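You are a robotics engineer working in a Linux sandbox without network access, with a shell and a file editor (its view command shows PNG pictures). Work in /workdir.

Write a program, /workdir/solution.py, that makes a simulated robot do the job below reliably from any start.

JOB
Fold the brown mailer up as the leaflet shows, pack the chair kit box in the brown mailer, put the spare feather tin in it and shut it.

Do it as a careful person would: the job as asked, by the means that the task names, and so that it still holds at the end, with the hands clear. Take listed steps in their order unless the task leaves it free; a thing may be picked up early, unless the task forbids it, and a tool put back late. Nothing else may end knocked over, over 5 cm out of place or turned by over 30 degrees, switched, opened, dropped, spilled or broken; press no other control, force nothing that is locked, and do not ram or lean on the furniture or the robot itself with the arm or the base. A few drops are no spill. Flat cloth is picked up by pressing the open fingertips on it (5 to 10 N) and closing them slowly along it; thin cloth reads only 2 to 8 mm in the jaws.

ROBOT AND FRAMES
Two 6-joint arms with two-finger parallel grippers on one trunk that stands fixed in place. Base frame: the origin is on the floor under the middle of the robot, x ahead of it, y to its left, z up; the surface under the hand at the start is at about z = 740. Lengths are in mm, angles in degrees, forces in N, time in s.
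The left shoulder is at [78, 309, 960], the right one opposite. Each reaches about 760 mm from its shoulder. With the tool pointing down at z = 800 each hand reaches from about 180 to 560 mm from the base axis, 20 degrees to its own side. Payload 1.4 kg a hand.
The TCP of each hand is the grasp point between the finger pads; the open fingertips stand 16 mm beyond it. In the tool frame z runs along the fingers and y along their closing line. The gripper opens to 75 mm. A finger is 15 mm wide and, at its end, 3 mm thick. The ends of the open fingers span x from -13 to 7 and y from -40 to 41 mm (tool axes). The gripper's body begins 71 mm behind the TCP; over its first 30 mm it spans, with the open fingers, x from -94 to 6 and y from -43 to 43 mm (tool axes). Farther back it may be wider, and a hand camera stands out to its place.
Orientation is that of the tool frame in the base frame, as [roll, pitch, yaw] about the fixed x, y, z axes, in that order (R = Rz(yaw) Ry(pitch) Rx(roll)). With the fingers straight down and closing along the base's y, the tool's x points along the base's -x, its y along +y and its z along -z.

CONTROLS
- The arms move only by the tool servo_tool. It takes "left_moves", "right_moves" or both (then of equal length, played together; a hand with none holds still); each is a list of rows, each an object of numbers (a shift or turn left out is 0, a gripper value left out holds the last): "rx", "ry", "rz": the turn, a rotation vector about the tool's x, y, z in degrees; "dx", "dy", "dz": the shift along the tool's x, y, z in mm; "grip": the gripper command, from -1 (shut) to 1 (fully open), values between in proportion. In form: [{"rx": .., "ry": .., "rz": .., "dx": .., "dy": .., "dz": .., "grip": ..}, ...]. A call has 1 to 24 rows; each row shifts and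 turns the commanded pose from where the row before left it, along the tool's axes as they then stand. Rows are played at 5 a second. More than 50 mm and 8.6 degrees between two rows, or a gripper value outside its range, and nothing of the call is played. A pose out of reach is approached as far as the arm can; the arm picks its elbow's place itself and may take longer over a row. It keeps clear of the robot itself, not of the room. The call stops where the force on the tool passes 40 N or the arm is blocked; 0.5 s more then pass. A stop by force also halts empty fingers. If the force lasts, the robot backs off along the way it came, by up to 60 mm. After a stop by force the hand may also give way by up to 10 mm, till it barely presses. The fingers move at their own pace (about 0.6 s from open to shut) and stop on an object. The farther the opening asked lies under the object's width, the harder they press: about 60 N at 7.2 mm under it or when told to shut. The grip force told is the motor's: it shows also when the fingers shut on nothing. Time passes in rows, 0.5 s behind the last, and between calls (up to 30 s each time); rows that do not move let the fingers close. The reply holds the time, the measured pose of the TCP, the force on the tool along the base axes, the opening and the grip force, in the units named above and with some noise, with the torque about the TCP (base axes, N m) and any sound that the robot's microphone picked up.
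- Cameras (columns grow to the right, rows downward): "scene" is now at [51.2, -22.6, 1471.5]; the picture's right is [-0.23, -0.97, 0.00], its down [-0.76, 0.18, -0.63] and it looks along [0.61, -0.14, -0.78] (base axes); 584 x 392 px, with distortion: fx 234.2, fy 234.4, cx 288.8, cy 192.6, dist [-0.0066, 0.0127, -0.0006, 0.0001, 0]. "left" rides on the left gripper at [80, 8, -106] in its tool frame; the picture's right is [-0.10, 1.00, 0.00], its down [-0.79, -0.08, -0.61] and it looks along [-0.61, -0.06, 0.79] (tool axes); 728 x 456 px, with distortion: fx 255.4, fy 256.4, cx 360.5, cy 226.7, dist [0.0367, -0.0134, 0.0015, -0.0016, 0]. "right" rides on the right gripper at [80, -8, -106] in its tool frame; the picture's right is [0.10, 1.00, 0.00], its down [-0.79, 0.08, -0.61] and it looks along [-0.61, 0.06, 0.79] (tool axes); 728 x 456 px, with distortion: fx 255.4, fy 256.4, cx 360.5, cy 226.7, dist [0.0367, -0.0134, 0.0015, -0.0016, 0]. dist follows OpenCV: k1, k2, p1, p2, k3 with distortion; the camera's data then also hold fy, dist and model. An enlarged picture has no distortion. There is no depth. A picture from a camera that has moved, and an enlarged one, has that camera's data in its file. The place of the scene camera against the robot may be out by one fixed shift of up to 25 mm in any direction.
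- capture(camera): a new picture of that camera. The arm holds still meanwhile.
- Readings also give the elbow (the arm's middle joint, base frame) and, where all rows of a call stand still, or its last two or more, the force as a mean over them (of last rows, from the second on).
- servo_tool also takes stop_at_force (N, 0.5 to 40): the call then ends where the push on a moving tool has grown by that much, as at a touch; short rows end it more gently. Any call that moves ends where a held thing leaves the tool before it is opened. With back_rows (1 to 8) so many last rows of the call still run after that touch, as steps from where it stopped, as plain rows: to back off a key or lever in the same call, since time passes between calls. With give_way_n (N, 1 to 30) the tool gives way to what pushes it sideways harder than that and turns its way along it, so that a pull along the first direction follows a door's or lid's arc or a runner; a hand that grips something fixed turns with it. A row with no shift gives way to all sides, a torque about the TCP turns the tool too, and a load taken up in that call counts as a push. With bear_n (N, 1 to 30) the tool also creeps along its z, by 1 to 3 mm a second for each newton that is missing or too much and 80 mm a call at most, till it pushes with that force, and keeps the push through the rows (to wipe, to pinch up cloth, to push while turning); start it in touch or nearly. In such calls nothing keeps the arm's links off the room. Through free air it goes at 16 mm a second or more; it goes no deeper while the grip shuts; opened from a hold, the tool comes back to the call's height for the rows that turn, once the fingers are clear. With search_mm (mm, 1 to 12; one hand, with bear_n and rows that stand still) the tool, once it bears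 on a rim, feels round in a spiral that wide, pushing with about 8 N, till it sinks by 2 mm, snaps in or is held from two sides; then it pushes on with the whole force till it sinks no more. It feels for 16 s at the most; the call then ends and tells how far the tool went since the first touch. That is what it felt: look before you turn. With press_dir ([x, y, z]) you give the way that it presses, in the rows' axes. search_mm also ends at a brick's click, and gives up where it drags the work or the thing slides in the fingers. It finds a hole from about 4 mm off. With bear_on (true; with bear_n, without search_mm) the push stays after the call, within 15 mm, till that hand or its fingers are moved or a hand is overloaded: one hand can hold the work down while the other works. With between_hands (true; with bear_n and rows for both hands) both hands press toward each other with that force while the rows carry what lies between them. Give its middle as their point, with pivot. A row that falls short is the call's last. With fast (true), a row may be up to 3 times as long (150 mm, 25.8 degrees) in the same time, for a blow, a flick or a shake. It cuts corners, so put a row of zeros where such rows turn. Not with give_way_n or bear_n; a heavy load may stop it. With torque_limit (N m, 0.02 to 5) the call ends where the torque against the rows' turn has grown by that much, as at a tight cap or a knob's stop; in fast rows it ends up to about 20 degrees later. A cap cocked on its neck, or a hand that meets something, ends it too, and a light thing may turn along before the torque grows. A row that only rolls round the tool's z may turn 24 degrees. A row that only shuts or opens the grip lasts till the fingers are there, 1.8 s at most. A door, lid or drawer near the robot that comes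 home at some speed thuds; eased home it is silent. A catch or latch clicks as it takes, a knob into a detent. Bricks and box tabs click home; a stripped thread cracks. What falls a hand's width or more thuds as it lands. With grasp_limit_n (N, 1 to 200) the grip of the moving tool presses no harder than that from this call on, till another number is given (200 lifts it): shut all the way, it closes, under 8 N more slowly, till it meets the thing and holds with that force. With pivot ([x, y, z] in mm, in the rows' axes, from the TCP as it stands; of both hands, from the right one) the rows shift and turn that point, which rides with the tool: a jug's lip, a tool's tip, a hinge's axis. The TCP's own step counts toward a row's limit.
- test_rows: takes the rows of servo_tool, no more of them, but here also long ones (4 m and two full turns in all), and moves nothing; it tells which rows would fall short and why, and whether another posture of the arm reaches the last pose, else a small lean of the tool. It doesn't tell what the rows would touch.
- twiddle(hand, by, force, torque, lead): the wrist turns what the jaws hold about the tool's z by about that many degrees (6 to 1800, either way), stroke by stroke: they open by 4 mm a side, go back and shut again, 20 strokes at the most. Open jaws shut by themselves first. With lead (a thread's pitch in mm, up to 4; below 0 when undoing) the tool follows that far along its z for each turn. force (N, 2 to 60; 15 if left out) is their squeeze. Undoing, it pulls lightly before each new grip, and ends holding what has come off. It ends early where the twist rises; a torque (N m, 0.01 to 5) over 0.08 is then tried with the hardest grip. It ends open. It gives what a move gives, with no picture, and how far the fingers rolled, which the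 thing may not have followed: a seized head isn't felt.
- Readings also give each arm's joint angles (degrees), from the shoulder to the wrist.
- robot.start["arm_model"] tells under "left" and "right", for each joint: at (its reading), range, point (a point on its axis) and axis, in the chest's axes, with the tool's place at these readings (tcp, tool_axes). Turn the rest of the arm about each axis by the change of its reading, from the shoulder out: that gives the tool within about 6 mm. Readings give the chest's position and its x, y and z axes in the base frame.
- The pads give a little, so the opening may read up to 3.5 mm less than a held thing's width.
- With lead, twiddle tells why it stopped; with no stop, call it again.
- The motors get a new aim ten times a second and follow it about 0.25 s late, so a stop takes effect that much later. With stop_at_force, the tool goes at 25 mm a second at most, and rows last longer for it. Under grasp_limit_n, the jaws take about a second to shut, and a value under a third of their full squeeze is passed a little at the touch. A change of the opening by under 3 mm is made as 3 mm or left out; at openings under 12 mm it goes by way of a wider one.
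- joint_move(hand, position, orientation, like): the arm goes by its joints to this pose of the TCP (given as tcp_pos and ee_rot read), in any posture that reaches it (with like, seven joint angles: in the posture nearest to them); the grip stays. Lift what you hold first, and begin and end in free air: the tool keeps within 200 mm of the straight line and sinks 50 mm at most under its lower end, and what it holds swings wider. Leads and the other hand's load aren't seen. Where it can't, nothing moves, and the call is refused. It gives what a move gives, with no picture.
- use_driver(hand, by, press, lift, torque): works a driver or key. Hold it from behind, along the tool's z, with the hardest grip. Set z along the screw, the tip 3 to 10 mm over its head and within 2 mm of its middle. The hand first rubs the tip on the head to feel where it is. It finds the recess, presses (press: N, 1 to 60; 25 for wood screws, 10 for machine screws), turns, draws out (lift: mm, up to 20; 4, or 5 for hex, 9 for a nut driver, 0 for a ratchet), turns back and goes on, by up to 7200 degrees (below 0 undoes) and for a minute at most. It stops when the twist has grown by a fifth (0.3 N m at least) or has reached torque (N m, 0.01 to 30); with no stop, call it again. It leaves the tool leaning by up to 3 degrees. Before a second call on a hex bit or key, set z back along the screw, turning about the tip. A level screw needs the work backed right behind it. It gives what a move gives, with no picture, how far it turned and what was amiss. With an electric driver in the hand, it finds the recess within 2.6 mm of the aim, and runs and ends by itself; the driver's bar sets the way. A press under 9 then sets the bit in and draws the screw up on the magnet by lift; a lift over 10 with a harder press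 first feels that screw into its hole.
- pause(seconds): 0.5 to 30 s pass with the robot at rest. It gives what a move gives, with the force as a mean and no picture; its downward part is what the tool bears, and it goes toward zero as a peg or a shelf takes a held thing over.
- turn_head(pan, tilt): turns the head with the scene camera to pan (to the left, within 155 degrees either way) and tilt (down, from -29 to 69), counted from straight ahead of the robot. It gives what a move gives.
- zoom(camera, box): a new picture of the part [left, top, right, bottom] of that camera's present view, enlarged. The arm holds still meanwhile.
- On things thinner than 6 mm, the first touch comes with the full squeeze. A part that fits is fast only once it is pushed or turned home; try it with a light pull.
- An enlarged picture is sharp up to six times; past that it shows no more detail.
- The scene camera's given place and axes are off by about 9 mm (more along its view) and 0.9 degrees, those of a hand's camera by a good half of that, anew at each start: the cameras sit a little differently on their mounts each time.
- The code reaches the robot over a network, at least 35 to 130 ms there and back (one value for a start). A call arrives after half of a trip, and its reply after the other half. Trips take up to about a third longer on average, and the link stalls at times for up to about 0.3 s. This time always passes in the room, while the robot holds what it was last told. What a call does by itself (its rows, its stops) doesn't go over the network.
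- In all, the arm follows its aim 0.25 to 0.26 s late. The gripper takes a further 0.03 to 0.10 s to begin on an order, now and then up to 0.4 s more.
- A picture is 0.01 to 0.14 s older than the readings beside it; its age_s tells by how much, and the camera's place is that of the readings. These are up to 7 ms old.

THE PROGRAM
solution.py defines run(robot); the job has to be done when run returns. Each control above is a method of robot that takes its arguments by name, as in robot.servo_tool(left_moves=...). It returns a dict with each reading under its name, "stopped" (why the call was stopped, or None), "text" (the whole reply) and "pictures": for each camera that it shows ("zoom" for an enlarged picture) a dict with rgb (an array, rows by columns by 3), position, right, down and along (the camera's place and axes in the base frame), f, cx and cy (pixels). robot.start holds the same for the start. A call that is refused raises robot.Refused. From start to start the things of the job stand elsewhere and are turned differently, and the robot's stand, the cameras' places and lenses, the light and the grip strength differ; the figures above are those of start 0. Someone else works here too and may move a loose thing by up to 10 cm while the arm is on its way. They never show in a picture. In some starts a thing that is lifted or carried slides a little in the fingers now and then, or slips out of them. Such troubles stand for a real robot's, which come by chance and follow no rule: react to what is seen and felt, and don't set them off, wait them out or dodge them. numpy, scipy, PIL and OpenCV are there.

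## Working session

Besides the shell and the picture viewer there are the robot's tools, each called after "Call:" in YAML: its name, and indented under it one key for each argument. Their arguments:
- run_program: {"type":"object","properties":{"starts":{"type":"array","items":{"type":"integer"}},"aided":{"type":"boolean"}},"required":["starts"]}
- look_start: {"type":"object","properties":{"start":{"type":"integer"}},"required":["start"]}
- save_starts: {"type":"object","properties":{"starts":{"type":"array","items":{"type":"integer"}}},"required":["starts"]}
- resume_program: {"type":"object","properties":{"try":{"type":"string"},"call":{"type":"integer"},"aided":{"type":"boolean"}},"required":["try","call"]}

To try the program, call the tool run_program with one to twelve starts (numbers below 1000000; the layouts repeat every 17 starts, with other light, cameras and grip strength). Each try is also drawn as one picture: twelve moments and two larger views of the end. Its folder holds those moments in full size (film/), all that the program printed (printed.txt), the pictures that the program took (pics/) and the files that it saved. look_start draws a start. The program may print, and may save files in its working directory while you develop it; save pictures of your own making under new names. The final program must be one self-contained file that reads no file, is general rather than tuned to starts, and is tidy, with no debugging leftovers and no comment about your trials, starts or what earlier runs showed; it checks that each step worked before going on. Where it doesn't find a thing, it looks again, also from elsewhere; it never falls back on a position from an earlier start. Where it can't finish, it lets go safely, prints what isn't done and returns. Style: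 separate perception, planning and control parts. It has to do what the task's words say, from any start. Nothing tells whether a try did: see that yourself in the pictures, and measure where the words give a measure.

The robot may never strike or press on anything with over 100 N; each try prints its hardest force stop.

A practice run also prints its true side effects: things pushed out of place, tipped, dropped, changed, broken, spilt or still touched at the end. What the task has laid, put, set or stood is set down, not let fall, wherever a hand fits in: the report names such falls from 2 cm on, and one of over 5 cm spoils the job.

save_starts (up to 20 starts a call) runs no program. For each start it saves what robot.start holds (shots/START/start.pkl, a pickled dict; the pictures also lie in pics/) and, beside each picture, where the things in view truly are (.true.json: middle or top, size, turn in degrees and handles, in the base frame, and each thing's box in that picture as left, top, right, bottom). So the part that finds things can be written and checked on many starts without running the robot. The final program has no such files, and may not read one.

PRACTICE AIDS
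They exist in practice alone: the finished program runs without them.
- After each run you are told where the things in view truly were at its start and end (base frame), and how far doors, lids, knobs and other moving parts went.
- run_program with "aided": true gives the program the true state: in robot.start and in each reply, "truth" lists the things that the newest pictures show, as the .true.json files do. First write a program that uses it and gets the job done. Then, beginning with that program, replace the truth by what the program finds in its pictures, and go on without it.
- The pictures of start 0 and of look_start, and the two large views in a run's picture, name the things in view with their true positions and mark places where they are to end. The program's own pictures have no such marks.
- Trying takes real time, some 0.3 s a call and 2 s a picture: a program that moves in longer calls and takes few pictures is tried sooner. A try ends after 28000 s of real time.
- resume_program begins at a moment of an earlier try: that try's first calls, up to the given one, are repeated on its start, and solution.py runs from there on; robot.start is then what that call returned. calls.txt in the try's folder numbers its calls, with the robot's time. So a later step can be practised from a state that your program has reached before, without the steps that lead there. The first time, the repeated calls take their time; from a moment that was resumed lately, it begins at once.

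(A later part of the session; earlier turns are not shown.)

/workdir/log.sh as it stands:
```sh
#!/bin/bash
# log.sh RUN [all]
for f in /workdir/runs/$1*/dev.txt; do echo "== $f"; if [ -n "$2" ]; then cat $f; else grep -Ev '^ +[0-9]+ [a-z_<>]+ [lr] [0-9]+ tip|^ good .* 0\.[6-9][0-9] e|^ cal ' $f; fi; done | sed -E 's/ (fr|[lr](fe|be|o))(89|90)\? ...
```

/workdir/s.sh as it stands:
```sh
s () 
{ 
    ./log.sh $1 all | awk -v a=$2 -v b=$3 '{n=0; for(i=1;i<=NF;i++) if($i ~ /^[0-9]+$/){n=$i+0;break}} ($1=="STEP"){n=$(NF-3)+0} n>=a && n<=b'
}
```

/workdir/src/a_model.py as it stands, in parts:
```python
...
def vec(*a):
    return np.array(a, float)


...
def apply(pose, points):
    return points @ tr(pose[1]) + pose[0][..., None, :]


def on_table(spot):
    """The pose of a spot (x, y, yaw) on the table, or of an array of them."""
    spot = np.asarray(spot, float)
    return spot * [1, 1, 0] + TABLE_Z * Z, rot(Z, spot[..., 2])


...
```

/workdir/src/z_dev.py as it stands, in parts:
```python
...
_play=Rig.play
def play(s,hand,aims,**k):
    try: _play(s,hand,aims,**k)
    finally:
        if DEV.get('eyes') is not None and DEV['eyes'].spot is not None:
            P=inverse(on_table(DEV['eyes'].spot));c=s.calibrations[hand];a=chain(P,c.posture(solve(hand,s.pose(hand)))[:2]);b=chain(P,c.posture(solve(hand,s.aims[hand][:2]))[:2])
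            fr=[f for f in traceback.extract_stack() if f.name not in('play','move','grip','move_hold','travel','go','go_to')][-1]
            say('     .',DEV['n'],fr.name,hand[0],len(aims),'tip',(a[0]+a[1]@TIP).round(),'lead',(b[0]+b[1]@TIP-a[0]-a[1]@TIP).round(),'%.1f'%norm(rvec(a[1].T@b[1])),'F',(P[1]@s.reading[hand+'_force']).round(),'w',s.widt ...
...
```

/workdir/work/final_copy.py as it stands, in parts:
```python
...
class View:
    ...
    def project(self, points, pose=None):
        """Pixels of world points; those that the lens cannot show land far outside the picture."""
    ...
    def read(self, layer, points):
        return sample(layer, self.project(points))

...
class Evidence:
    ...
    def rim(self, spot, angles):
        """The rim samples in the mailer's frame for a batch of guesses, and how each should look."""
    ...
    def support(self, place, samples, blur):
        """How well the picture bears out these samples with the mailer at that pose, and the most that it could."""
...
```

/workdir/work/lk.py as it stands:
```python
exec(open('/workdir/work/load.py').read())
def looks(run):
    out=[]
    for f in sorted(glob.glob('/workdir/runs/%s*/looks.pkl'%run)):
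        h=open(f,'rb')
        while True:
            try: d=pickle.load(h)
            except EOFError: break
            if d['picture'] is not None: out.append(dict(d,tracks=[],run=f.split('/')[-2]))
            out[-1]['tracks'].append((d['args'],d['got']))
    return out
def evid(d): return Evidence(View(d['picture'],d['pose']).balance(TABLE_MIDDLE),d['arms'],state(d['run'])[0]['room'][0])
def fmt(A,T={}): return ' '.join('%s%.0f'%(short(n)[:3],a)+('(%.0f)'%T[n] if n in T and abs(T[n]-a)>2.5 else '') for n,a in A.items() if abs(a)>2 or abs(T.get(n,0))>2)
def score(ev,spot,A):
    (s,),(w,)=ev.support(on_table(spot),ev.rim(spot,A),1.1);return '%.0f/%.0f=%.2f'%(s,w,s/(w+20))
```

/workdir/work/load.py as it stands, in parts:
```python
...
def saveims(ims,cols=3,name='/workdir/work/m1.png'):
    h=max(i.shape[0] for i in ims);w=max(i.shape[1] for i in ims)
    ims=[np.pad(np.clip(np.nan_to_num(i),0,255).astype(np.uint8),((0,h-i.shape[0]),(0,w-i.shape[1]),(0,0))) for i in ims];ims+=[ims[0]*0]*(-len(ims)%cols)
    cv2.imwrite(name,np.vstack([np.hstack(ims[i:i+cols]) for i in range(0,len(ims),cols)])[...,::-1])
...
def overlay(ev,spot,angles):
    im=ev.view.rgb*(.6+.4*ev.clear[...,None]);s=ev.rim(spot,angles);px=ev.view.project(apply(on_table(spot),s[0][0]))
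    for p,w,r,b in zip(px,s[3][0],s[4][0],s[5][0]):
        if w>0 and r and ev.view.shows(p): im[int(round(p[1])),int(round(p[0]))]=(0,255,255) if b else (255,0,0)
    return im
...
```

Call:
run_program:
  starts: [34,35,36,38]
  aided: true

```text
start 34: the program crashed; ended at 429 s after 188 calls; force stops 0; side effects: mailer front is still touched; mailer right side is still touched; mailer right inner is still touched; picture: runs/107_start34/film.png
truly, at the start (base frame, mm): brown mailer middle [408.0, -193.0, 741.0], turned -100.0 degrees; chair kit box middle [512.0, 184.0, 751.0], turned -18.0 degrees; brown mailer inside top [412.0, -193.0, 743.0], turned -100.0 degrees; spare feather tin middle [347.0, 88.0, 749.0], turned -21.0 degrees; brown mailer front wall middle [326.0, -178.0, 741.0], turned to 0.0 degrees (shut 90.0, open 0.0); brown mailer left front ear middle [349.0, -58.0, 741.0], turned to -0.0 degrees (shut 90.0, open 0.0); brown mailer right front ear middle [306.0, -299.0, 741.0], turned to -0.0 degrees (shut 90.0, open 0.0); brown mailer left outer wall middle [433.0, -59.0, 741.0], turned to -0.0 degrees (shut 90.0, open 0.0); brown mailer left wall top middle [439.0, -24.0, 741.0], turned to -0.0 degrees (shut 90.0, open 0.0); brown mailer right outer wall middle [384.0, -327.0, 741.0], turned to -0.0 degrees (shut 90.0, open 0.0); brown mailer back wall middle [491.0, -208.0, 741.0], turned to -0.0 degrees (shut 90.0, open 0.0); brown mailer left inner wall middle [445.0, 11.0, 741.0], turned to -0.0 degrees (shut 90.0, open 0.0); brown mailer left back ear middle [511.0, -87.0, 741.0], turned to 0.0 degrees (shut 90.0, open 0.0); brown mailer right wall top middle [378.0, -362.0, 741.0], turned to -0.0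 degrees (shut 90.0, open 0.0); brown mailer right back ear middle [468.0, -328.0, 741.0], turned to 0.0 degrees (shut 90.0, open 0.0); brown mailer right inner wall middle [372.0, -396.0, 741.0], turned to -0.0 degrees (shut 90.0, open 0.0)
truly, at the end (base frame, mm): brown mailer middle [371.0, -132.0, 742.0], turned -88.0 degrees; chair kit box middle [512.0, 184.0, 751.0], turned -18.0 degrees; brown mailer inside top [375.0, -131.0, 743.0], turned -88.0 degrees; spare feather tin middle [358.0, 259.0, 749.0], turned -21.0 degrees; brown mailer right outer wall middle [375.0, -235.0, 774.0], turned to 89.7 degrees (shut 90.0, open 0.0); brown mailer right inner wall middle [375.0, -228.0, 776.0], turned to 100.5 degrees (shut 90.0, open 0.0); brown mailer right front ear middle [346.0, -233.0, 773.0], turned to 89.5 degrees (shut 90.0, open 0.0); brown mailer right back ear middle [403.0, -231.0, 772.0], turned to 89.5 degrees (shut 90.0, open 0.0); brown mailer right wall top middle [375.0, -232.0, 807.0], turned to 79.8 degrees (shut 90.0, open 0.0); brown mailer left front ear middle [315.0, -11.0, 773.0], turned to 0.1 degrees (shut 90.0, open 0.0); brown mailer front wall middle [320.0, -134.0, 774.0], turned to 90.0 degrees (shut 90.0, open 0.0); brown mailer left outer wall middle [366.0, 4.0, 742.0], turned to 0.6 degrees (shut 90.0, open 0.0); brown mailer right lid wing middle [426.0, -245.0, 856.0], turned to 0.6 degrees (shut 90.0, open 0.0); brown mailer back wall middle [422.0, -130.0, 774.0], turned to 90.6 degrees (shut 90.0, open 0.0); brown mailer left wall top middle [365.0, 40.0, 742.0], turned to 0.8 degrees (shut 90.0, open 0.0); brown mailer left back ear middle [430.0, -10.0, 773.0], turned to -32.9 degrees (shut 90.0, open 0.0)
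truly, parts that move: brown mailer front wall turns from 90 (shut) to 0 (open) degrees: 0 at the start, 0 to 127.4 on the way, 90 at the end; brown mailer left front ear turns from 90 (shut) to 0 (open) degrees: -0 at the start, -0 to 0.1 on the way, 0.1 at the end; brown mailer right front ear turns from 90 (shut) to 0 (open) degrees: -0 at the start, -0 to 150.5 on the way, 89.5 at the end; brown mailer left outer wall turns from 90 (shut) to 0 (open) degrees: -0 at the start, -0.1 to 2.8 on the way, 0.6 at the end; brown mailer left wall top turns from 90 (shut) to 0 (open) degrees: -0 at the start, -0 to 1.1 on the way, 0.8 at the end; brown mailer right outer wall turns from 90 (shut) to 0 (open) degrees: -0 at the start, -0.5 to 90.4 on the way, 89.7 at the end; brown mailer back wall turns from 90 (shut) to 0 (open) degrees: -0 at the start, -0.2 to 160.8 on the way, 90.6 at the end; brown mailer left inner wall turns from 90 (shut) to 0 (open) degrees: -0 at the start, -0 to 0.3 on the way, 0.3 at the end
0 1 2 2 2 2 3 4 5 6 Traceback (most recent call last):
  File "<frozen runpy>", line 203, in _run_module_as_main
  File "<frozen runpy>", line 88, in _run_code
  File "solution.py", line 2331, in run
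    job.work();save(99);print('TODO' if job.todo() else 'DONE',[st.title for st in job.todo()[:1]])
    ~~~~~~~~^^
  File "solution.py", line 1978, in work
    self.attempt(todo[0])
    ~~~~~~~~~~~~^^^^^^^^^
  File "solution.py", line 2327, in attempt
    Job.attempt(job,st._replace(action=action))
    ~~~~~~~~~~~^^^^^^^^^^^^^^^^^^^^^^^^^^^^^^^^
  File "solution.py", line 1970, in attempt
    step.action()
    ~~~~~~~~~~~^^
  File "solution.py", line 2322, in action
    try: st.action()
         ~~~~~~~~~^^
  File "solution.py", line 2110, in fold_side
    hands.move(hand, reach, 4, pinching=True, grasp_limit_n=60)
    ~~~~~~~~~~^^^^^^^^^^^^^^^^^^^^^^^^^^^^^^^^^^^^^^^^^^^^^^^^^
  File "solution.py", line 1693, in move
    self.rig.move(hand, [placed(key, self.eyes.spot) for key in keys], *pace, **options)
    ~~~~~~~~~~~~~^^^^^^^^^^^^^^^^^^^^^^^^^^^^^^^^^^^^^^^^^^^^^^^^^^^^^^^^^^^^^^^^^^^^^^^
  File "solution.py", line 1638, in move
    self.play(hand, aims[1:], **options)
    ~~~~~~~~~^^^^^^^^^^^^^^^^^^^^^^^^^^^
  File "solution.py", line 2278, in play
    try: _play(s,hand,aims,**k)
         ~~~~~^^^^^^^^^^^^^^^^^
  File "solution.py", line 1622, in play
    self.play(OTHER[hand], straight(self.aims[OTHER[hand]], holding, 10, 5), True, slips)
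    ~~~~~~~~~^^^^^^^^^^^^^^^^^^^^^^^^^^^^^^^^^^^^^^^^^^^^^^^^^^^^^^^^^^^^^^^^^^^^^^^^^^^^
TypeError: play() takes 3 positional arguments but 5 were given

start 35: the program ran to its end; ended at 860 s after 355 calls; force stops 1, the hardest at 40 N; side effects: mailer front is still touched; picture: runs/107_start35/film.png
truly, at the start (base frame, mm): brown mailer middle [457.0, -191.0, 741.0], turned -156.0 degrees; chair kit box middle [481.0, 236.0, 751.0], turned 123.0 degrees; brown mailer inside top [458.0, -195.0, 743.0], turned -156.0 degrees; spare feather tin middle [430.0, 114.0, 749.0], turned -138.0 degrees; brown mailer right front ear middle [311.0, -166.0, 741.0], turned to -0.0 degrees (shut 90.0, open 0.0); brown mailer right outer wall middle [332.0, -247.0, 741.0], turned to -0.0 degrees (shut 90.0, open 0.0); brown mailer front wall middle [422.0, -115.0, 741.0], turned to 0.0 degrees (shut 90.0, open 0.0); brown mailer right wall top middle [300.0, -261.0, 741.0], turned to -0.0 degrees (shut 90.0, open 0.0); brown mailer right inner wall middle [268.0, -276.0, 741.0], turned to -0.0 degrees (shut 90.0, open 0.0); brown mailer right back ear middle [378.0, -317.0, 741.0], turned to 0.0 degrees (shut 90.0, open 0.0); brown mailer back wall middle [491.0, -268.0, 741.0], turned to -0.0 degrees (shut 90.0, open 0.0); brown mailer left front ear middle [535.0, -66.0, 741.0], turned to -0.0 degrees (shut 90.0, open 0.0); brown mailer left outer wall middle [581.0, -135.0, 741.0], turned to -0.0 degrees (shut 90.0, open 0.0); brown mailer right lid wing middle [419.0, -390.0, 741.0], turned to 0.0 degrees (shut 90.0, open 0.0); brown mailer lid middle [525.0, -343.0, 741.0], turned to -0.0 degrees (shut 90.0, open 0.0); brown mailer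 left wall top middle [613.0, -121.0, 741.0], turned to -0.0 degrees (shut 90.0, open 0.0)
truly, at the end (base frame, mm): brown mailer middle [361.0, -76.0, 742.0], turned -75.0 degrees; chair kit box middle [368.0, -101.0, 754.0], turned 106.0 degrees; spare feather tin middle [347.0, -24.0, 752.0], turned -155.0 degrees; brown mailer left front ear middle [307.0, 13.0, 773.0], turned to 89.5 degrees (shut 90.0, open 0.0); brown mailer front wall middle [311.0, -90.0, 774.0], turned to 89.8 degrees (shut 90.0, open 0.0); brown mailer left inner wall middle [336.0, 17.0, 776.0], turned to 97.5 degrees (shut 90.0, open 0.0); brown mailer left wall top middle [335.0, 20.0, 807.0], turned to 81.8 degrees (shut 90.0, open 0.0); brown mailer left outer wall middle [334.0, 24.0, 774.0], turned to 89.6 degrees (shut 90.0, open 0.0); brown mailer left back ear middle [363.0, 28.0, 773.0], turned to 89.5 degrees (shut 90.0, open 0.0); brown mailer right lid wing middle [435.0, -147.0, 861.0], turned to 100.2 degrees (shut 90.0, open 0.0); brown mailer right wall top middle [388.0, -173.0, 807.0], turned to 83.3 degrees (shut 90.0, open 0.0); brown mailer back wall middle [411.0, -62.0, 774.0], turned to 89.1 degrees (shut 90.0, open 0.0); brown mailer left lid wing middle [389.0, 21.0, 861.0], turned to 103.5 degrees (shut 90.0, open 0.0); brown mailer right outer wall middle [389.0, -176.0, 774.0], turned to 89.6 degrees (shut 90.0, open 0.0); brown mailer right inner wall middle [387.0, -169.0, 776.0], turned to 96.1 degrees (shut 90.0, open 0.0); brown mailer lid middle [432.0, -57.0, 852.0], turned to -24.3 degrees (shut 90.0, open 0.0)
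truly, parts that move: brown mailer right front ear turns from 90 (shut) to 0 (open) degrees: -0 at the start, -0 to 149.7 on the way, 89.5 at the end; brown mailer right outer wall turns from 90 (shut) to 0 (open) degrees: -0 at the start, -0 to 90.4 on the way, 89.6 at the end; brown mailer front wall turns from 90 (shut) to 0 (open) degrees: 0 at the start, 0 to 126.4 on the way, 89.8 at the end; brown mailer right wall top turns from 90 (shut) to 0 (open) degrees: -0 at the start, -0.1 to 98.2 on the way, 83.3 at the end; brown mailer right inner wall turns from 90 (shut) to 0 (open) degrees: -0 at the start, -0.1 to 108.5 on the way, 96.1 at the end; brown mailer right back ear turns from 90 (shut) to 0 (open) degrees: 0 at the start, -66.5 to 156.9 on the way, 89.4 at the end; brown mailer back wall turns from 90 (shut) to 0 (open) degrees: -0 at the start, -0.1 to 159.5 on the way, 89.1 at the end; brown mailer left front ear turns from 90 (shut) to 0 (open) degrees: -0 at the start, -0 to 152.3 on the way, 89.5 at the end
0 1 2 2 2 Trouble in the step "fold the front wall up": the right hand was stopped: stopped in row 16 (right hand): the force on the tool passed its limit at 40 N (the readings are from after the stop); the commanded pose is now the measured one
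2 2 3 4 5 6 7 8 9 10 11 12 13 13 13 13 14 TODO ['fold the left wing in']

start 36: the program crashed; ended at 729 s after 287 calls; force stops 0; side effects: mailer right side is still touched; mailer right inner is still touched; mailer left side is still touched; mailer left inner is still touched; picture: runs/107_start36/film.png
truly, at the start (base frame, mm): brown mailer middle [306.0, -139.0, 741.0], turned -99.0 degrees; chair kit box middle [374.0, 238.0, 751.0], turned 49.0 degrees; brown mailer inside top [310.0, -139.0, 743.0], turned -99.0 degrees; spare feather tin middle [234.0, 107.0, 749.0], turned 80.0 degrees; brown mailer front wall middle [223.0, -126.0, 741.0], turned to -0.0 degrees (shut 90.0, open 0.0); brown mailer back wall middle [389.0, -152.0, 741.0], turned to -0.0 degrees (shut 90.0, open 0.0); brown mailer left inner wall middle [338.0, 65.0, 741.0], turned to 0.0 degrees (shut 90.0, open 0.0); brown mailer left front ear middle [243.0, -5.0, 741.0], turned to -0.0 degrees (shut 90.0, open 0.0); brown mailer left wall top middle [332.0, 31.0, 741.0], turned to 0.0 degrees (shut 90.0, open 0.0); brown mailer right outer wall middle [285.0, -273.0, 741.0], turned to -0.0 degrees (shut 90.0, open 0.0); brown mailer left outer wall middle [327.0, -4.0, 741.0], turned to 0.0 degrees (shut 90.0, open 0.0); brown mailer right front ear middle [206.0, -247.0, 742.0], turned to 0.0 degrees (shut 90.0, open 0.0); brown mailer right back ear middle [369.0, -273.0, 742.0], turned to 0.0 degrees (shut 90.0, open 0.0); brown mailer right wall top middle [280.0, -309.0, 741.0], turned to 0.0 degrees (shut 90.0, open 0.0); brown mailer left back ear middle [406.0, -30.0, 741.0], turned to 0.0 degrees (shut 90.0, open 0.0); brown mailer lid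 middle [471.0, -164.0, 741.0], turned to -0.0 degrees (shut 90.0, open 0.0)
truly, at the end (base frame, mm): brown mailer middle [375.0, -138.0, 742.0], turned -88.0 degrees; brown mailer inside top [379.0, -138.0, 744.0], turned -88.0 degrees; spare feather tin middle [279.0, 200.0, 749.0], turned 87.0 degrees; brown mailer left outer wall middle [372.0, -35.0, 775.0], turned to 90.0 degrees (shut 90.0, open 0.0); brown mailer left inner wall middle [372.0, -41.0, 778.0], turned to 110.0 degrees (shut 90.0, open 0.0); brown mailer right inner wall middle [379.0, -235.0, 776.0], turned to 98.4 degrees (shut 90.0, open 0.0); brown mailer right front ear middle [350.0, -239.0, 773.0], turned to 89.7 degrees (shut 90.0, open 0.0); brown mailer right outer wall middle [379.0, -241.0, 775.0], turned to 90.2 degrees (shut 90.0, open 0.0); brown mailer left front ear middle [343.0, -39.0, 773.0], turned to 89.5 degrees (shut 90.0, open 0.0); brown mailer right wall top middle [378.0, -238.0, 808.0], turned to 82.0 degrees (shut 90.0, open 0.0); brown mailer left back ear middle [400.0, -37.0, 773.0], turned to 89.5 degrees (shut 90.0, open 0.0); brown mailer left wall top middle [372.0, -38.0, 808.0], turned to 70.1 degrees (shut 90.0, open 0.0); brown mailer right lid wing middle [429.0, -252.0, 857.0], turned to -0.0 degrees (shut 90.0, open 0.0); brown mailer left lid wing middle [421.0, -21.0, 857.0], turned to 0.1 degrees (shut 90.0, open 0.0); brown mailer front wall middle [324.0, -140.0, 774.0], turned to 89.7 degrees (shut 90.0, open 0.0); brown mailer back wall middle [426.0, -136.0, 775.0], turned to 90.4 degrees (shut 90.0, open 0.0)
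truly, parts that move: brown mailer front wall turns from 90 (shut) to 0 (open) degrees: -0 at the start, -0 to 125.7 on the way, 89.7 at the end; brown mailer back wall turns from 90 (shut) to 0 (open) degrees: -0 at the start, -0.1 to 161.4 on the way, 90.4 at the end; brown mailer left inner wall turns from 90 (shut) to 0 (open) degrees: 0 at the start, 0 to 110 on the way, 110 at the end; brown mailer left front ear turns from 90 (shut) to 0 (open) degrees: -0 at the start, -0 to 148.8 on the way, 89.5 at the end; brown mailer left wall top turns from 90 (shut) to 0 (open) degrees: 0 at the start, -0.1 to 98.8 on the way, 70.1 at the end; brown mailer right outer wall turns from 90 (shut) to 0 (open) degrees: -0 at the start, -0 to 90.4 on the way, 90.2 at the end; brown mailer left outer wall turns from 90 (shut) to 0 (open) degrees: 0 at the start, -0.1 to 90.4 on the way, 90 at the end; brown mailer right front ear turns from 90 (shut) to 0 (open) degrees: 0 at the start, 0 to 151.4 on the way, 89.7 at the end
0 1 2 2 2 2 2 3 4 5 6 7 8 Trouble in the step "fold the left back ear in": the tin is not in the fingers
8 9 Traceback (most recent call last):
  File "<frozen runpy>", line 203, in _run_module_as_main
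  File "<frozen runpy>", line 88, in _run_code
  File "solution.py", line 2331, in run
    job.work();save(99);print('TODO' if job.todo() else 'DONE',[st.title for st in job.todo()[:1]])
    ~~~~~~~~^^
  File "solution.py", line 1978, in work
    self.attempt(todo[0])
    ~~~~~~~~~~~~^^^^^^^^^
  File "solution.py", line 2327, in attempt
    Job.attempt(job,st._replace(action=action))
    ~~~~~~~~~~~^^^^^^^^^^^^^^^^^^^^^^^^^^^^^^^^
  File "solution.py", line 1970, in attempt
    step.action()
    ~~~~~~~~~~~^^
  File "solution.py", line 2322, in action
    try: st.action()
         ~~~~~~~~~^^
  File "solution.py", line 2110, in fold_side
    hands.move(hand, reach, 4, pinching=True, grasp_limit_n=60)
    ~~~~~~~~~~^^^^^^^^^^^^^^^^^^^^^^^^^^^^^^^^^^^^^^^^^^^^^^^^^
  File "solution.py", line 1693, in move
    self.rig.move(hand, [placed(key, self.eyes.spot) for key in keys], *pace, **options)
    ~~~~~~~~~~~~~^^^^^^^^^^^^^^^^^^^^^^^^^^^^^^^^^^^^^^^^^^^^^^^^^^^^^^^^^^^^^^^^^^^^^^^
  File "solution.py", line 1638, in move
    self.play(hand, aims[1:], **options)
    ~~~~~~~~~^^^^^^^^^^^^^^^^^^^^^^^^^^^
  File "solution.py", line 2278, in play
    try: _play(s,hand,aims,**k)
         ~~~~~^^^^^^^^^^^^^^^^^
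  File "solution.py", line 1622, in play
    self.play(OTHER[hand], straight(self.aims[OTHER[hand]], holding, 10, 5), True, slips)
    ~~~~~~~~~^^^^^^^^^^^^^^^^^^^^^^^^^^^^^^^^^^^^^^^^^^^^^^^^^^^^^^^^^^^^^^^^^^^^^^^^^^^^
TypeError: play() takes 3 positional arguments but 5 were given

start 38: the program crashed; ended at 470 s after 194 calls; force stops 0; side effects: mailer front is still touched; mailer right side is still touched; mailer right inner is still touched; picture: runs/107_start38/film.png
truly, at the start (base frame, mm): brown mailer middle [349.0, -184.0, 741.0], turned -112.0 degrees; chair kit box middle [295.0, 55.0, 751.0], turned 150.0 degrees; brown mailer inside top [353.0, -185.0, 743.0], turned -112.0 degrees; spare feather tin middle [256.0, 201.0, 749.0], turned 142.0 degrees; brown mailer back wall middle [428.0, -215.0, 741.0], turned to -0.0 degrees (shut 90.0, open 0.0); brown mailer front wall middle [272.0, -153.0, 741.0], turned to 0.0 degrees (shut 90.0, open 0.0); brown mailer left front ear middle [318.0, -39.0, 741.0], turned to -0.0 degrees (shut 90.0, open 0.0); brown mailer right outer wall middle [299.0, -310.0, 741.0], turned to -0.0 degrees (shut 90.0, open 0.0); brown mailer right back ear middle [381.0, -328.0, 741.0], turned to 0.0 degrees (shut 90.0, open 0.0); brown mailer right front ear middle [227.0, -267.0, 741.0], turned to -0.0 degrees (shut 90.0, open 0.0); brown mailer left outer wall middle [400.0, -57.0, 741.0], turned to -0.0 degrees (shut 90.0, open 0.0); brown mailer right wall top middle [286.0, -343.0, 741.0], turned to -0.0 degrees (shut 90.0, open 0.0); brown mailer left back ear middle [471.0, -100.0, 741.0], turned to 0.0 degrees (shut 90.0, open 0.0); brown mailer lid middle [504.0, -245.0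, 741.0], turned to -0.0 degrees (shut 90.0, open 0.0); brown mailer left wall top middle [413.0, -24.0, 741.0], turned to -0.0 degrees (shut 90.0, open 0.0); brown mailer left inner wall middle [426.0, 8.0, 741.0], turned to -0.0 degrees (shut 90.0, open 0.0)
truly, at the end (base frame, mm): brown mailer middle [350.0, -129.0, 742.0], turned -87.0 degrees; chair kit box middle [313.0, 319.0, 751.0], turned 150.0 degrees; spare feather tin middle [256.0, 201.0, 749.0], turned 142.0 degrees; brown mailer right outer wall middle [356.0, -232.0, 774.0], turned to 90.0 degrees (shut 90.0, open 0.0); brown mailer right inner wall middle [355.0, -226.0, 777.0], turned to 109.5 degrees (shut 90.0, open 0.0); brown mailer right front ear middle [327.0, -231.0, 773.0], turned to 89.5 degrees (shut 90.0, open 0.0); brown mailer right back ear middle [384.0, -227.0, 772.0], turned to 89.5 degrees (shut 90.0, open 0.0); brown mailer right wall top middle [355.0, -229.0, 808.0], turned to 70.6 degrees (shut 90.0, open 0.0); brown mailer left front ear middle [291.0, -10.0, 773.0], turned to 0.0 degrees (shut 90.0, open 0.0); brown mailer front wall middle [298.0, -132.0, 774.0], turned to 89.8 degrees (shut 90.0, open 0.0); brown mailer left outer wall middle [342.0, 7.0, 742.0], turned to 0.7 degrees (shut 90.0, open 0.0); brown mailer right lid wing middle [406.0, -242.0, 856.0], turned to 0.0 degrees (shut 90.0, open 0.0); brown mailer back wall middle [400.0, -126.0, 774.0], turned to 91.0 degrees (shut 90.0, open 0.0); brown mailer left wall top middle [340.0, 43.0, 742.0], turned to 0.8 degrees (shut 90.0, open 0.0); brown mailer left back ear middle [407.0, -7.0, 773.0], turned to -35.5 degrees (shut 90.0, open 0.0); brown mailer left lid wing middle [393.0, -11.0, 856.0],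 turned to -1.1 degrees (shut 90.0, open 0.0)
truly, parts that move: brown mailer back wall turns from 90 (shut) to 0 (open) degrees: -0 at the start, -0.1 to 161 on the way, 91 at the end; brown mailer front wall turns from 90 (shut) to 0 (open) degrees: 0 at the start, 0 to 126.6 on the way, 89.8 at the end; brown mailer left front ear turns from 90 (shut) to 0 (open) degrees: -0 at the start, -0 to -0 on the way, 0 at the end; brown mailer right outer wall turns from 90 (shut) to 0 (open) degrees: -0 at the start, -0 to 90.4 on the way, 90 at the end; brown mailer right back ear turns from 90 (shut) to 0 (open) degrees: 0 at the start, -72.6 to 152.6 on the way, 89.5 at the end; brown mailer right front ear turns from 90 (shut) to 0 (open) degrees: -0 at the start, -0 to 151.9 on the way, 89.5 at the end; brown mailer left outer wall turns from 90 (shut) to 0 (open) degrees: -0 at the start, -0.1 to 2.8 on the way, 0.7 at the end; brown mailer right wall top turns from 90 (shut) to 0 (open) degrees: -0 at the start, -0.1 to 97.8 on the way, 70.6 at the end
0 1 2 2 2 2 2 3 4 5 6 Traceback (most recent call last):
  File "<frozen runpy>", line 203, in _run_module_as_main
  File "<frozen runpy>", line 88, in _run_code
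  File "solution.py", line 2331, in run
    job.work();save(99);print('TODO' if job.todo() else 'DONE',[st.title for st in job.todo()[:1]])
    ~~~~~~~~^^
  File "solution.py", line 1978, in work
    self.attempt(todo[0])
    ~~~~~~~~~~~~^^^^^^^^^
  File "solution.py", line 2327, in attempt
    Job.attempt(job,st._replace(action=action))
    ~~~~~~~~~~~^^^^^^^^^^^^^^^^^^^^^^^^^^^^^^^^
  File "solution.py", line 1970, in attempt
    step.action()
    ~~~~~~~~~~~^^
  File "solution.py", line 2322, in action
    try: st.action()
         ~~~~~~~~~^^
  File "solution.py", line 2110, in fold_side
    hands.move(hand, reach, 4, pinching=True, grasp_limit_n=60)
    ~~~~~~~~~~^^^^^^^^^^^^^^^^^^^^^^^^^^^^^^^^^^^^^^^^^^^^^^^^^
  File "solution.py", line 1693, in move
    self.rig.move(hand, [placed(key, self.eyes.spot) for key in keys], *pace, **options)
    ~~~~~~~~~~~~~^^^^^^^^^^^^^^^^^^^^^^^^^^^^^^^^^^^^^^^^^^^^^^^^^^^^^^^^^^^^^^^^^^^^^^^
  File "solution.py", line 1638, in move
    self.play(hand, aims[1:], **options)
    ~~~~~~~~~^^^^^^^^^^^^^^^^^^^^^^^^^^^
  File "solution.py", line 2278, in play
    try: _play(s,hand,aims,**k)
         ~~~~~^^^^^^^^^^^^^^^^^
  File "solution.py", line 1622, in play
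    self.play(OTHER[hand], straight(self.aims[OTHER[hand]], holding, 10, 5), True, slips)
    ~~~~~~~~~^^^^^^^^^^^^^^^^^^^^^^^^^^^^^^^^^^^^^^^^^^^^^^^^^^^^^^^^^^^^^^^^^^^^^^^^^^^^
TypeError: play() takes 3 positional arguments but 5 were given
```

```bash
cd /workdir; sed -i 's/^def play(s,hand,aims,\*\*k):/def play(s,hand,aims,*a,**k):/; s/try: _play(s,hand,aims,\*\*k)/try: _play(s,hand,aims,*a,**k)/' src/z_dev.py; ./brief.sh 107 | grep -v "^File\|^Trace\|TypeErr"; . s.sh; s 107_start35 300 360 | cut -c1-170
```

```text
== /workdir/runs/107_start34/dev.txt
survey [411 -204.5 -10.2] leaflet [620 216 2] table [305 -615] {kit: [514.5, 171 , -19 ], tin: [350., 75., 0]}
 [0@8] [1@36] [2@64] [2@82] [2@89] [2@96] [3@104] aside-tin C [4@151] [5@164] C [6@172] C slip@188 
== /workdir/runs/107_start35/dev.txt
survey [462.1 -199.7 -65.7] leaflet [582 198 -3] table [260 -665] {kit: [485.5, 225.5, -56 ], tin: [434 , 103.5, 0 ]}
 [0@8] [1@35] [2@63] [2@81] [2@87]  
  TROUBLE 90 the right hand was stopped: stopped in row 16 (right hand): the force on the tool passed its limit at 40 N  ['roll_front_wall', 'move', 'move', 'play', 'play']
  [2@96] [2@102] [3@110] C C aside-tin [4@180] [5@193] C [6@201] C click [7@223] [8@240] C [9@248] C click [10@266] [11@275] C [12@296] [13@309] C {322 0.47 e[1.3 0.1 -0.2] lw85(100)} [13@322] {327 0.49 e[1.1 -0.9 -0.2] lw83(103)} [13@327] {332 0.49 e[1.1 -0.1 -0.6] lw85(104)} [13@332] {337 0.48 e[1.9 -0.1 -0.6] lw85(104)} [14@337] {346 0.48 e[1.9 -0.1 -0.6] lw83(104)} {350 0.55 e[1.5 -0.1 -0.6] lw83(104)} {355 0.57 e[0.5 -0.3 0.6] lw83(104)} 
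END 355 859.5 real 967 [359 -75 16] e[0.5 -0.3 0.6] fr90 ba89 li-23? tu70? lfe90 lbe90 lo90 lt82 li97 lw83104 rfe90? rbe90? ro90 rt82 ri97 rw102
== /workdir/runs/107_start36/dev.txt
survey [311.2 -126.6 -8.9] leaflet [496 204 -2] table [165 -640] {kit: [379.5, 248.5, 49 ], tin: [240.5, 118.5, 0 ]}
 [0@8] [1@37] [2@66] [2@89] [2@95] [2@101] [2@107] [3@115] [4@149] C [5@177] C [6@185] click [7@206] C [8@226] aside-tin aside-tin 
  TROUBLE 245 the tin is not in the fingers ['prepare', 'g', 'set_aside', 'transfer', 'transfer', 'pick_up']
  [8@250] aside-tin C [9@277] C slip@287 
== /workdir/runs/107_start38/dev.txt
survey [362.6 -167.4 -20.9] leaflet [494 256 6] table [170 -590] {kit: [305., 70., -29], tin: [263.5, 214 , 0 ]}
 [0@8] [1@43] [2@70] [2@88] [2@94] [2@100] [2@106] [3@114] aside-kit C [4@161] [5@174] [6@181] slip@194 
 300 pick_up l 6 tip [181 320 7] lead [-2 -1 -1] 0.4 F [-0 -1 -1] w 43.9
 302 transfer l 35 tip [1 54 27] lead [-1 -0 -2] 0.3 F [-0 2 2] w 43.9
 303 transfer l 4 tip [1 54 11] lead [-1 -0 -4] 0.3 F [-0 1 2] w 43.9
 304 transfer l 3 tip [1 54 10] lead [-1 -0 -3] 0.5 F [1 -1 1] w 54.9
 305 transfer l 6 tip [-18 56 88] lead [-2 -3 4] 0.2 F [1 5 -1] w 54.9
 306 park l 4 tip [-19 55 228] lead [-2 -2 4] 0.6 F [-0 3 -4] w 54.9
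 307 park l 19 tip [207 584 243] lead [-3 -0 -1] 0.3 F [3 0 4] w 54.9
 look 308 0.57:210 [363 -85 33] e[1.6 -0.1 -0.1] ba89? li-24? tu73? lw3?
 good 309 tin [336 -41 0] 0.90 e[3.2 0.4 -0 ]
 good 309 tin [335 -40 0] 0.91 e[2.2 0.9 -0 ]
 take 309 ('right', 'side', -6, 20, 0)
 MOVED 310 chair kit box [481 236 751] [-102 -343 3]
 MOVED 310 spare feather tin [340 278 749] [-4 -320 3]
 310 approach r 11 tip [-27 -100 95] lead [-1 0 -2] 0.3 F [-4 1 1] w 40.0
 look 311 0.55:183 [363 -85 33] e[1.6 -0.1 -0.1] ba89 li-24 tu73 lw3?
 MOVED 312 spare feather tin [336 -42 752] [-1 3 1]
 312 take r 16 tip [-6 -100 32] lead [-0 0 0] 0.3 F [0 -0 -0] w 8.8
 313 take r 8 tip [-6 -100 32] lead [-0 0 0] 0.3 F [-1 1 -0] w 8.8
 314 take r 4 tip [-6 -100 31] lead [-16 3 -16] 3.4 F [0 -1 9] w 8.8
 look 315 0.55:168 [362 -83 33] e[0.8 0.1 -0.5] ba89 li-23 tu73 lw3?
 carry 315 [357 -74 15]
 MOVED 316 chair kit box [379 -107 754] [-16 5 0]
 MOVED 316 spare feather tin [335 -39 753] [8 13 0]
 316 carry r 10 tip [-39 -86 31] lead [-13 4 -14] 2.7 F [-2 1 11] w 8.8
 look 317 0.49:154 [355 -76 15] e[1.5 0.9 0 ] ba90 li-25 tu70(73) lw3?
 318 approach l 14 tip [99 169 107] lead [-2 -2 -2] 0.2 F [-3 1 0] w 0.0
 319 fold_wing l 23 tip [78 57 116] lead [1 1 -6] 1.2 F [-2 2 2] w 0.0
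 321 fold_wing l 12 tip [-2 164 157] lead [-2 0 -1] 0.3 F [2 -4 -1] w 0.0
 look 322 0.47:150/0.35:108 [356 -77 15] e[1.3 0.1 -0.2] ba89 li-23 tu70? lw85(100)
 323 approach l 2 tip [46 164 130] lead [1 -1 -1] 0.1 F [-2 3 3] w 0.0
 324 fold_wing l 15 tip [80 58 116] lead [1 -0 -5] 0.8 F [-5 4 4] w 0.0
 326 fold_wing l 12 tip [-1 164 157] lead [-2 -0 -1] 0.2 F [1 -5 -1] w 0.0
 look 327 0.49:149/0.49:155 [356 -77 15] e[1.1 -0.9 -0.2] ba88 li-22 tu70? lw83(103)
 328 approach l 2 tip [48 166 129] lead [-0 -2 -1] 0.1 F [-3 1 2] w 0.0
 MOVED 329 spare feather tin [343 -26 753] [2 1 -1]
 329 fold_wing l 15 tip [80 58 117] lead [1 1 -7] 1.2 F [-4 3 3] w 0.0
 MOVED 330 chair kit box [363 -102 754] [2 0 0]
 331 fold_wing l 12 tip [-2 164 157] lead [-1 0 -1] 0.3 F [1 -3 -4] w 0.0
 look 332 0.49:156/0.49:155 [356 -76 15] e[1.1 -0.1 -0.6] ba88 li-22 tu70? lw85(104)
 333 approach l 2 tip [47 164 130] lead [-0 -1 -1] 0.2 F [-3 2 3] w 0.0
 334 fold_wing l 15 tip [80 58 117] lead [1 -0 -7] 1.2 F [-6 4 4] w 0.0
 336 fold_wing l 12 tip [-1 164 158] lead [-1 0 -2] 0.4 F [-0 -2 -1] w 0.0
 look 337 0.48:146/0.48:153 [357 -76 15] e[1.9 -0.1 -0.6] ba89 li-23 tu70? lw85(104)
 take 337 ('left', 'front', 50, 26, 0)
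 338 let_go r 17 tip [-28 -100 90] lead [1 -0 3] 0.2 F [-2 -0 -2] w 39.8
 339 park l 15 tip [12 608 243] lead [1 0 -1] 0.4 F [-4 -4 -4] w 0.0
 340 park r 7 tip [-208 -257 103] lead [1 -2 -1] 0.5 F [-3 2 1] w 39.8
 341 park r 5 tip [-257 -400 245] lead [-0 0 2] 0.5 F [1 -1 -0] w 39.8
 look 342 0.52:205 [357 -76 15] e[1.9 -0.1 -0.6] ba89? li-23? tu70? lw83? rw-3?
 344 approach l 17 tip [-52 83 152] lead [-1 -1 -3] 0.2 F [3 -4 1] w 29.9
 345 approach l 2 tip [-51 51 89] lead [-0 -1 -2] 0.2 F [2 1 2] w 29.9
 look 346 0.48:94 [357 -76 15] e[1.9 -0.1 -0.6] ba89 li-23 tu70 lw83(104) rw-3?
 MOVED 347 chair kit box [365 -102 754] [2 0 0]
 MOVED 347 spare feather tin [345 -25 752] [2 0 1]
 347 take l 12 tip [-50 51 35] lead [-1 -1 -3] 0.3 F [1 -1 0] w 2.4
 348 take l 8 tip [-51 52 35] lead [-1 -2 -3] 0.4 F [1 1 -0] w 2.4
 349 take l 5 tip [-51 53 33] lead [-8 18 -23] 4.3 F [-0 0 9] w 2.4
 look 350 0.55:117 [359 -76 15] e[1.5 -0.1 -0.6] ba89 li-22 tu70? lw83(104) rw-3?
 351 approach r 17 tip [102 -165 106] lead [-1 0 -2] 0.4 F [-1 -1 2] w 0.0
 352 fold_wing r 24 tip [77 -53 116] lead [2 -1 -1] 0.6 F [-3 -1 1] w 0.0
 354 fold_wing r 12 tip [-4 -162 152] lead [0 -2 4] 0.6 F [-0 1 -1] w 0.0
 look 355 0.57:117/0.39:83 [359 -75 16] e[0.5 -0.3 0.6] ba89 li-23? tu70? lw83(104) rw102
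END 355 859.5 real 967 [359 -75 16] e[0.5 -0.3 0.6] ba89 li-23? tu70? lw83(104) rw102
```

```bash
cd /workdir/work; cat > t1.py <<'E'
exec(open('lk.py').read())
L=[d for d in looks('107_start35') if d['n'] in (322,342,355)]
ims=[]
for d in L:
    ev=evid(d);got=d['tracks'][0][1];spot,A=got[2],dict(got[3])
    print(d['n'],[(w,int(ev.support(on_table(spot),ev.rim(spot,{**A,('wing',1):w}),1.1)[0][0])) for w in range(60,125,4)])
    c=ev.view.project(apply(on_table(spot),vec(40,80,120)[None]))[0].astype(int)
    for im in (ev.view.rgb,overlay(ev,spot,{**A,('wing',1):104})):
        x0,y0=max(c[0]-90,0),max(c[1]-80,0);ims.append(cv2.resize(np.float32(im[y0:y0+160,x0:x0+180]),None,fx=2.5,fy=2.5,interpolation=cv2.INTER_CUBIC))
saveims(ims[0::2]+ims[1::2],3)
E
timeout 200 python t1.py
```

```text
322 [(60, 99), (64, 101), (68, 102), (72, 105), (76, 109), (80, 121), (84, 149), (88, 144), (92, 142), (96, 145), (100, 147), (104, 143), (108, 141), (112, 140), (116, 140), (120, 140), (124, 139)]
342 [(60, 154), (64, 156), (68, 156), (72, 160), (76, 164), (80, 175), (84, 203), (88, 197), (92, 194), (96, 198), (100, 196), (104, 200), (108, 195), (112, 193), (116, 193), (120, 193), (124, 191)]
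355 [(60, 117), (64, 117), (68, 117), (72, 117), (76, 117), (80, 117), (84, 117), (88, 117), (92, 117), (96, 117), (100, 117), (104, 117), (108, 117), (112, 117), (116, 117), (120, 117), (124, 117)]
```

View /workdir/work/m1.png

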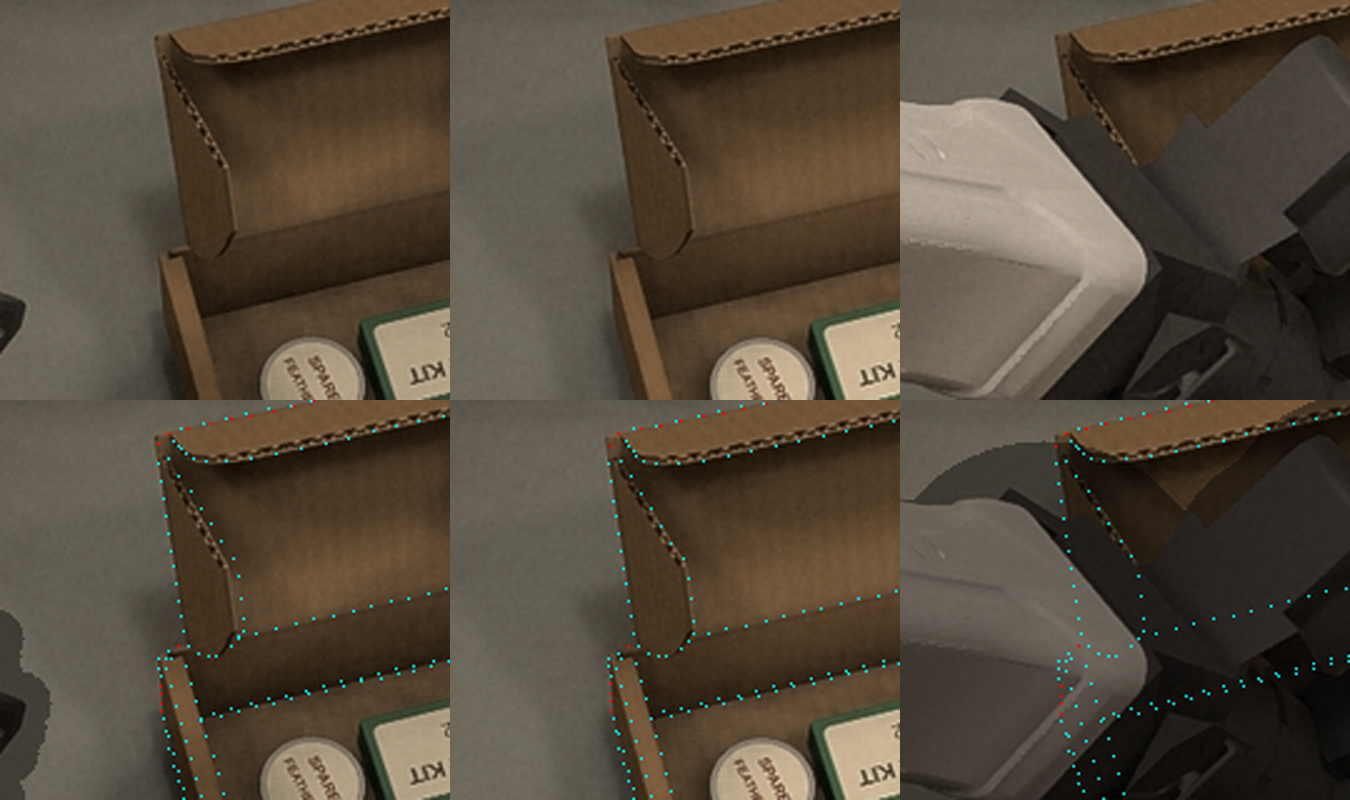

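```bash
cd /workdir; . s.sh; s 107_start36 226 262 | cut -c1-150 | grep -v " park"; echo; s 107_start35 87 97 | cut -c1-170; grep -h anchor runs/107*/dev.txt; echo; for r in 34 36 38; do tail -22 runs/107_start$r/dev.txt | grep "fold_side\|>>" | tail -3 | cut -c1-150; done
```

```text
 look 226 0.53:152/0.51:147/0.52:150 [372 -138 1] e[0.4 -0.6 -0.3] ba90 tu2 lfe83(87) lbe-37 lw3?
STEP 8 fold the left back ear in call 226 t=566.1 real 602 
 set_aside 226 tin
 227 let_go r 17 tip [-43 -101 87] lead [-1 1 -1] 0.3 F [2 -0 -1] w 39.8
 look 229 0.54:210 [371 -138 1] e[-0.4 0.4 -0.3] ba90? tu2 lfe83? lbe-37? lw2?
 good 230 kit [372 236 49] 0.91 e[0.9 -2 -0.1]
 good 230 tin [233 106 0] 0.78 e[1.2 -0.7 -0 ]
 231 pick_up l 9 tip [8 375 77] lead [-2 -2 -1] 0.3 F [1 1 2] w 74.5
 good 232 kit [372 238 49] 0.93 e[0.9 0 -0.1]
 233 pick_up l 5 tip [8 376 8] lead [-2 -0 -2] 0.3 F [-1 0 1] w 74.5
 234 pick_up l 6 tip [6 376 6] lead [-0 -1 0] 0.3 F [0 0 -0] w 44.9
 235 transfer l 10 tip [-11 457 23] lead [-2 1 -1] 0.1 F [-0 -1 1] w 44.9
 236 transfer l 4 tip [-11 457 6] lead [-2 1 -2] 0.2 F [2 1 2] w 44.9
 237 transfer l 3 tip [-12 458 5] lead [-1 1 -1] 0.2 F [1 -1 1] w 54.9
 238 transfer l 6 tip [-33 457 87] lead [-0 1 2] 0.2 F [-1 -0 -2] w 54.9
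 look 240 0.54:211 [371 -138 1] e[-0.4 0.4 -0.3] ba90? tu2 lfe83? lbe-37? lw4?
 good 241 kit [354 316 49] 0.92 e[1 -1.4 -0.1]
 good 241 tin [233 106 0] 0.78 e[1.2 -0.7 -0 ]
 set_aside 241 tin
 242 pick_up l 12 tip [-135 244 77] lead [-0 2 -1] 0.2 F [-5 4 1] w 75.0
 good 243 tin [233 106 0] 0.70 e[1.2 -0.2 -0 ]
 244 pick_up l 5 tip [-135 245 7] lead [0 1 -1] 0.3 F [-0 1 1] w 75.0
 245 pick_up l 6 tip [-136 246 5] lead [1 -0 1] 0.1 F [-1 1 1] w 0.0
TROUBLE 245 the tin is not in the fingers ['prepare', 'g', 'set_aside', 'transfer', 'transfer', 'pick_up']
 recover 245 [{('back ear', 1): 25.2}, {('back ear', 1): 50.4}, {('back ear', 1): 82.8}]
 MOVED 246 chair kit box [374 238 751] [-18 80 0]
 MOVED 246 spare feather tin [234 107 749] [-18 -79 0]
 246 back_off l 10 tip [-135 246 77] lead [1 0 3] 0.3 F [-1 1 -1] w 0.0
 look 247 0.53:175/0.53:175/0.50:168/0.50:168 [371 -138 1] e[-0.4 0.4 -0.3] ba90 tu2 lfe84(87) lbe-38 lw5(0)
 look 249 0.55:215/0.51:201/0.51:202/0.51:202 [371 -138 1] e[-0.4 0.4 -0.3] ba90? tu2 lfe83? lbe-38? lw3?
 good 250 kit [354 316 49] 0.92 e[1 -1.4 -0.1]
 good 250 tin [215 27 0] 0.77 e[1.1 -0.2 -0 ]
STEP 8 fold the left back ear in call 250 t=624.7 real 668 
 set_aside 250 tin
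 251 pick_up l 14 tip [-153 164 77] lead [-1 3 -1] 0.6 F [0 -2 1] w 75.0
 good 252 tin [214 28 0] 0.73 e[0.1 0.3 -0 ]
 253 pick_up l 5 tip [-153 167 7] lead [-2 1 -1] 0.3 F [0 -0 1] w 75.0
 254 pick_up l 6 tip [-153 168 6] lead [-2 0 0] 0.2 F [-0 -1 0] w 44.0
 255 transfer l 17 tip [-88 337 22] lead [-1 2 0] 0.2 F [3 -2 -1] w 44.0
 256 transfer l 4 tip [-88 338 6] lead [-1 1 -2] 0.2 F [0 -0 4] w 44.0
 257 transfer l 3 tip [-88 338 5] lead [-1 1 -1] 0.4 F [-0 -0 1] w 55.1
 258 transfer l 6 tip [-110 340 86] lead [1 -1 3] 0.2 F [3 -1 -1] w 55.1
 look 260 0.54:212 [371 -138 1] e[-0.4 0.4 -0.3] ba90? tu2 lfe84? lbe-38? lw3?
 good 261 kit [354 316 49] 0.92 e[1 -1.4 -0.1]
 good 261 tin [276 198 0] 0.84 e[-0.1 -1.8 -0 ]
 take 261 ('right', 'side', -6, 34, 0)
 MOVED 262 spare feather tin [216 28 749] [63 172 0]
 262 approach r 9 tip [-40 -101 88] lead [-2 1 -2] 0.2 F [-0 -1 -2] w 39.8

 look 87 0.59:124/0.56:122 [454 -188 -66] e[0.4 -0.6 0 ] fr30
STEP 2 fold the front wall up call 87 t=138.8 real 123 
 88 approach r 1 tip [-78 -59 75] lead [1 -1 -2] 0.3 F [-0 1 3] w 74.6
 look 89 0.59:125 [455 -188 -66] e[0.6 -0.6 0 ] fr30
 >> 90 stopped in row 16 (right hand): the force on the tool passed its limit at 40 N (the readings are from after the stop); the commanded pose is now the measured one
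 90 roll_front_wall r 24 tip [-72 -62 5] lead [-0 0 0] 0.0 F [-1 2 -0] w 62.6
TROUBLE 90 the right hand was stopped: stopped in row 16 (right hand): the force on the tool passed its limit at 40 N (the readings are from after the stop); the commande
 recover 90 [{'front': 20.299999999999997}, {'front': 40.599999999999994}, {'front': 66.69999999999999}]
 91 back_off r 10 tip [-73 -59 73] lead [-1 1 7] 0.4 F [-0 -1 -2] w 74.6
 look 92 0.58:114/0.52:113/0.57:114/0.58:114 [456 -191 -65] e[1.2 0.2 0.6] fr30
 93 park r 12 tip [203 -366 236] lead [-1 2 10] 0.7 F [-1 0 -3] w 74.6
 anchor 94 right [-0.7 -0.6 -1.9] None
 look 95 0.67:255/0.66:257/0.66:257/0.66:257 [457 -191 -65] e[2 0.2 0.2] fr31?
 good 96 kit [478 236 -56] 0.91 e[1.2 -1.4 0.7]
 good 96 tin [427 114 0] 0.86 e[0.5 -1.6 -0 ]
STEP 2 fold the front wall up call 96 t=153.7 real 138 
 97 approach r 12 tip [-75 -59 74] lead [-1 -1 -1] 0.5 F [0 5 -0] w 74.6
 anchor 94 right [-0.7 -0.6 -1.9] None
 anchor 129 left [-0.4 1.3 0.6] None
 anchor 205 right [0.5 -1.3 -0.9] None

 >> 188 stopped in row 15 (right hand): the held thing left the tool; the commanded pose is now the measured one
  188 fold_side r 15 tip [3 -100 15] lead [0 0 0] 0.0 F [0 -1 0] w 9.4
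 "solution.py", line 2110, in fold_side
 >> 287 stopped in row 14 (left hand): the held thing left the tool; the commanded pose is now the measured one
  287 fold_side l 14 tip [7 99 21] lead [0 0 0] 0.0 F [-1 -0 1] w 9.2
 "solution.py", line 2110, in fold_side
 >> 194 stopped in row 14 (right hand): the held thing left the tool; the commanded pose is now the measured one
  194 fold_side r 14 tip [3 -100 16] lead [0 -0 0] 0.0 F [-1 -0 0] w 9.3
 "solution.py", line 2110, in fold_side
```

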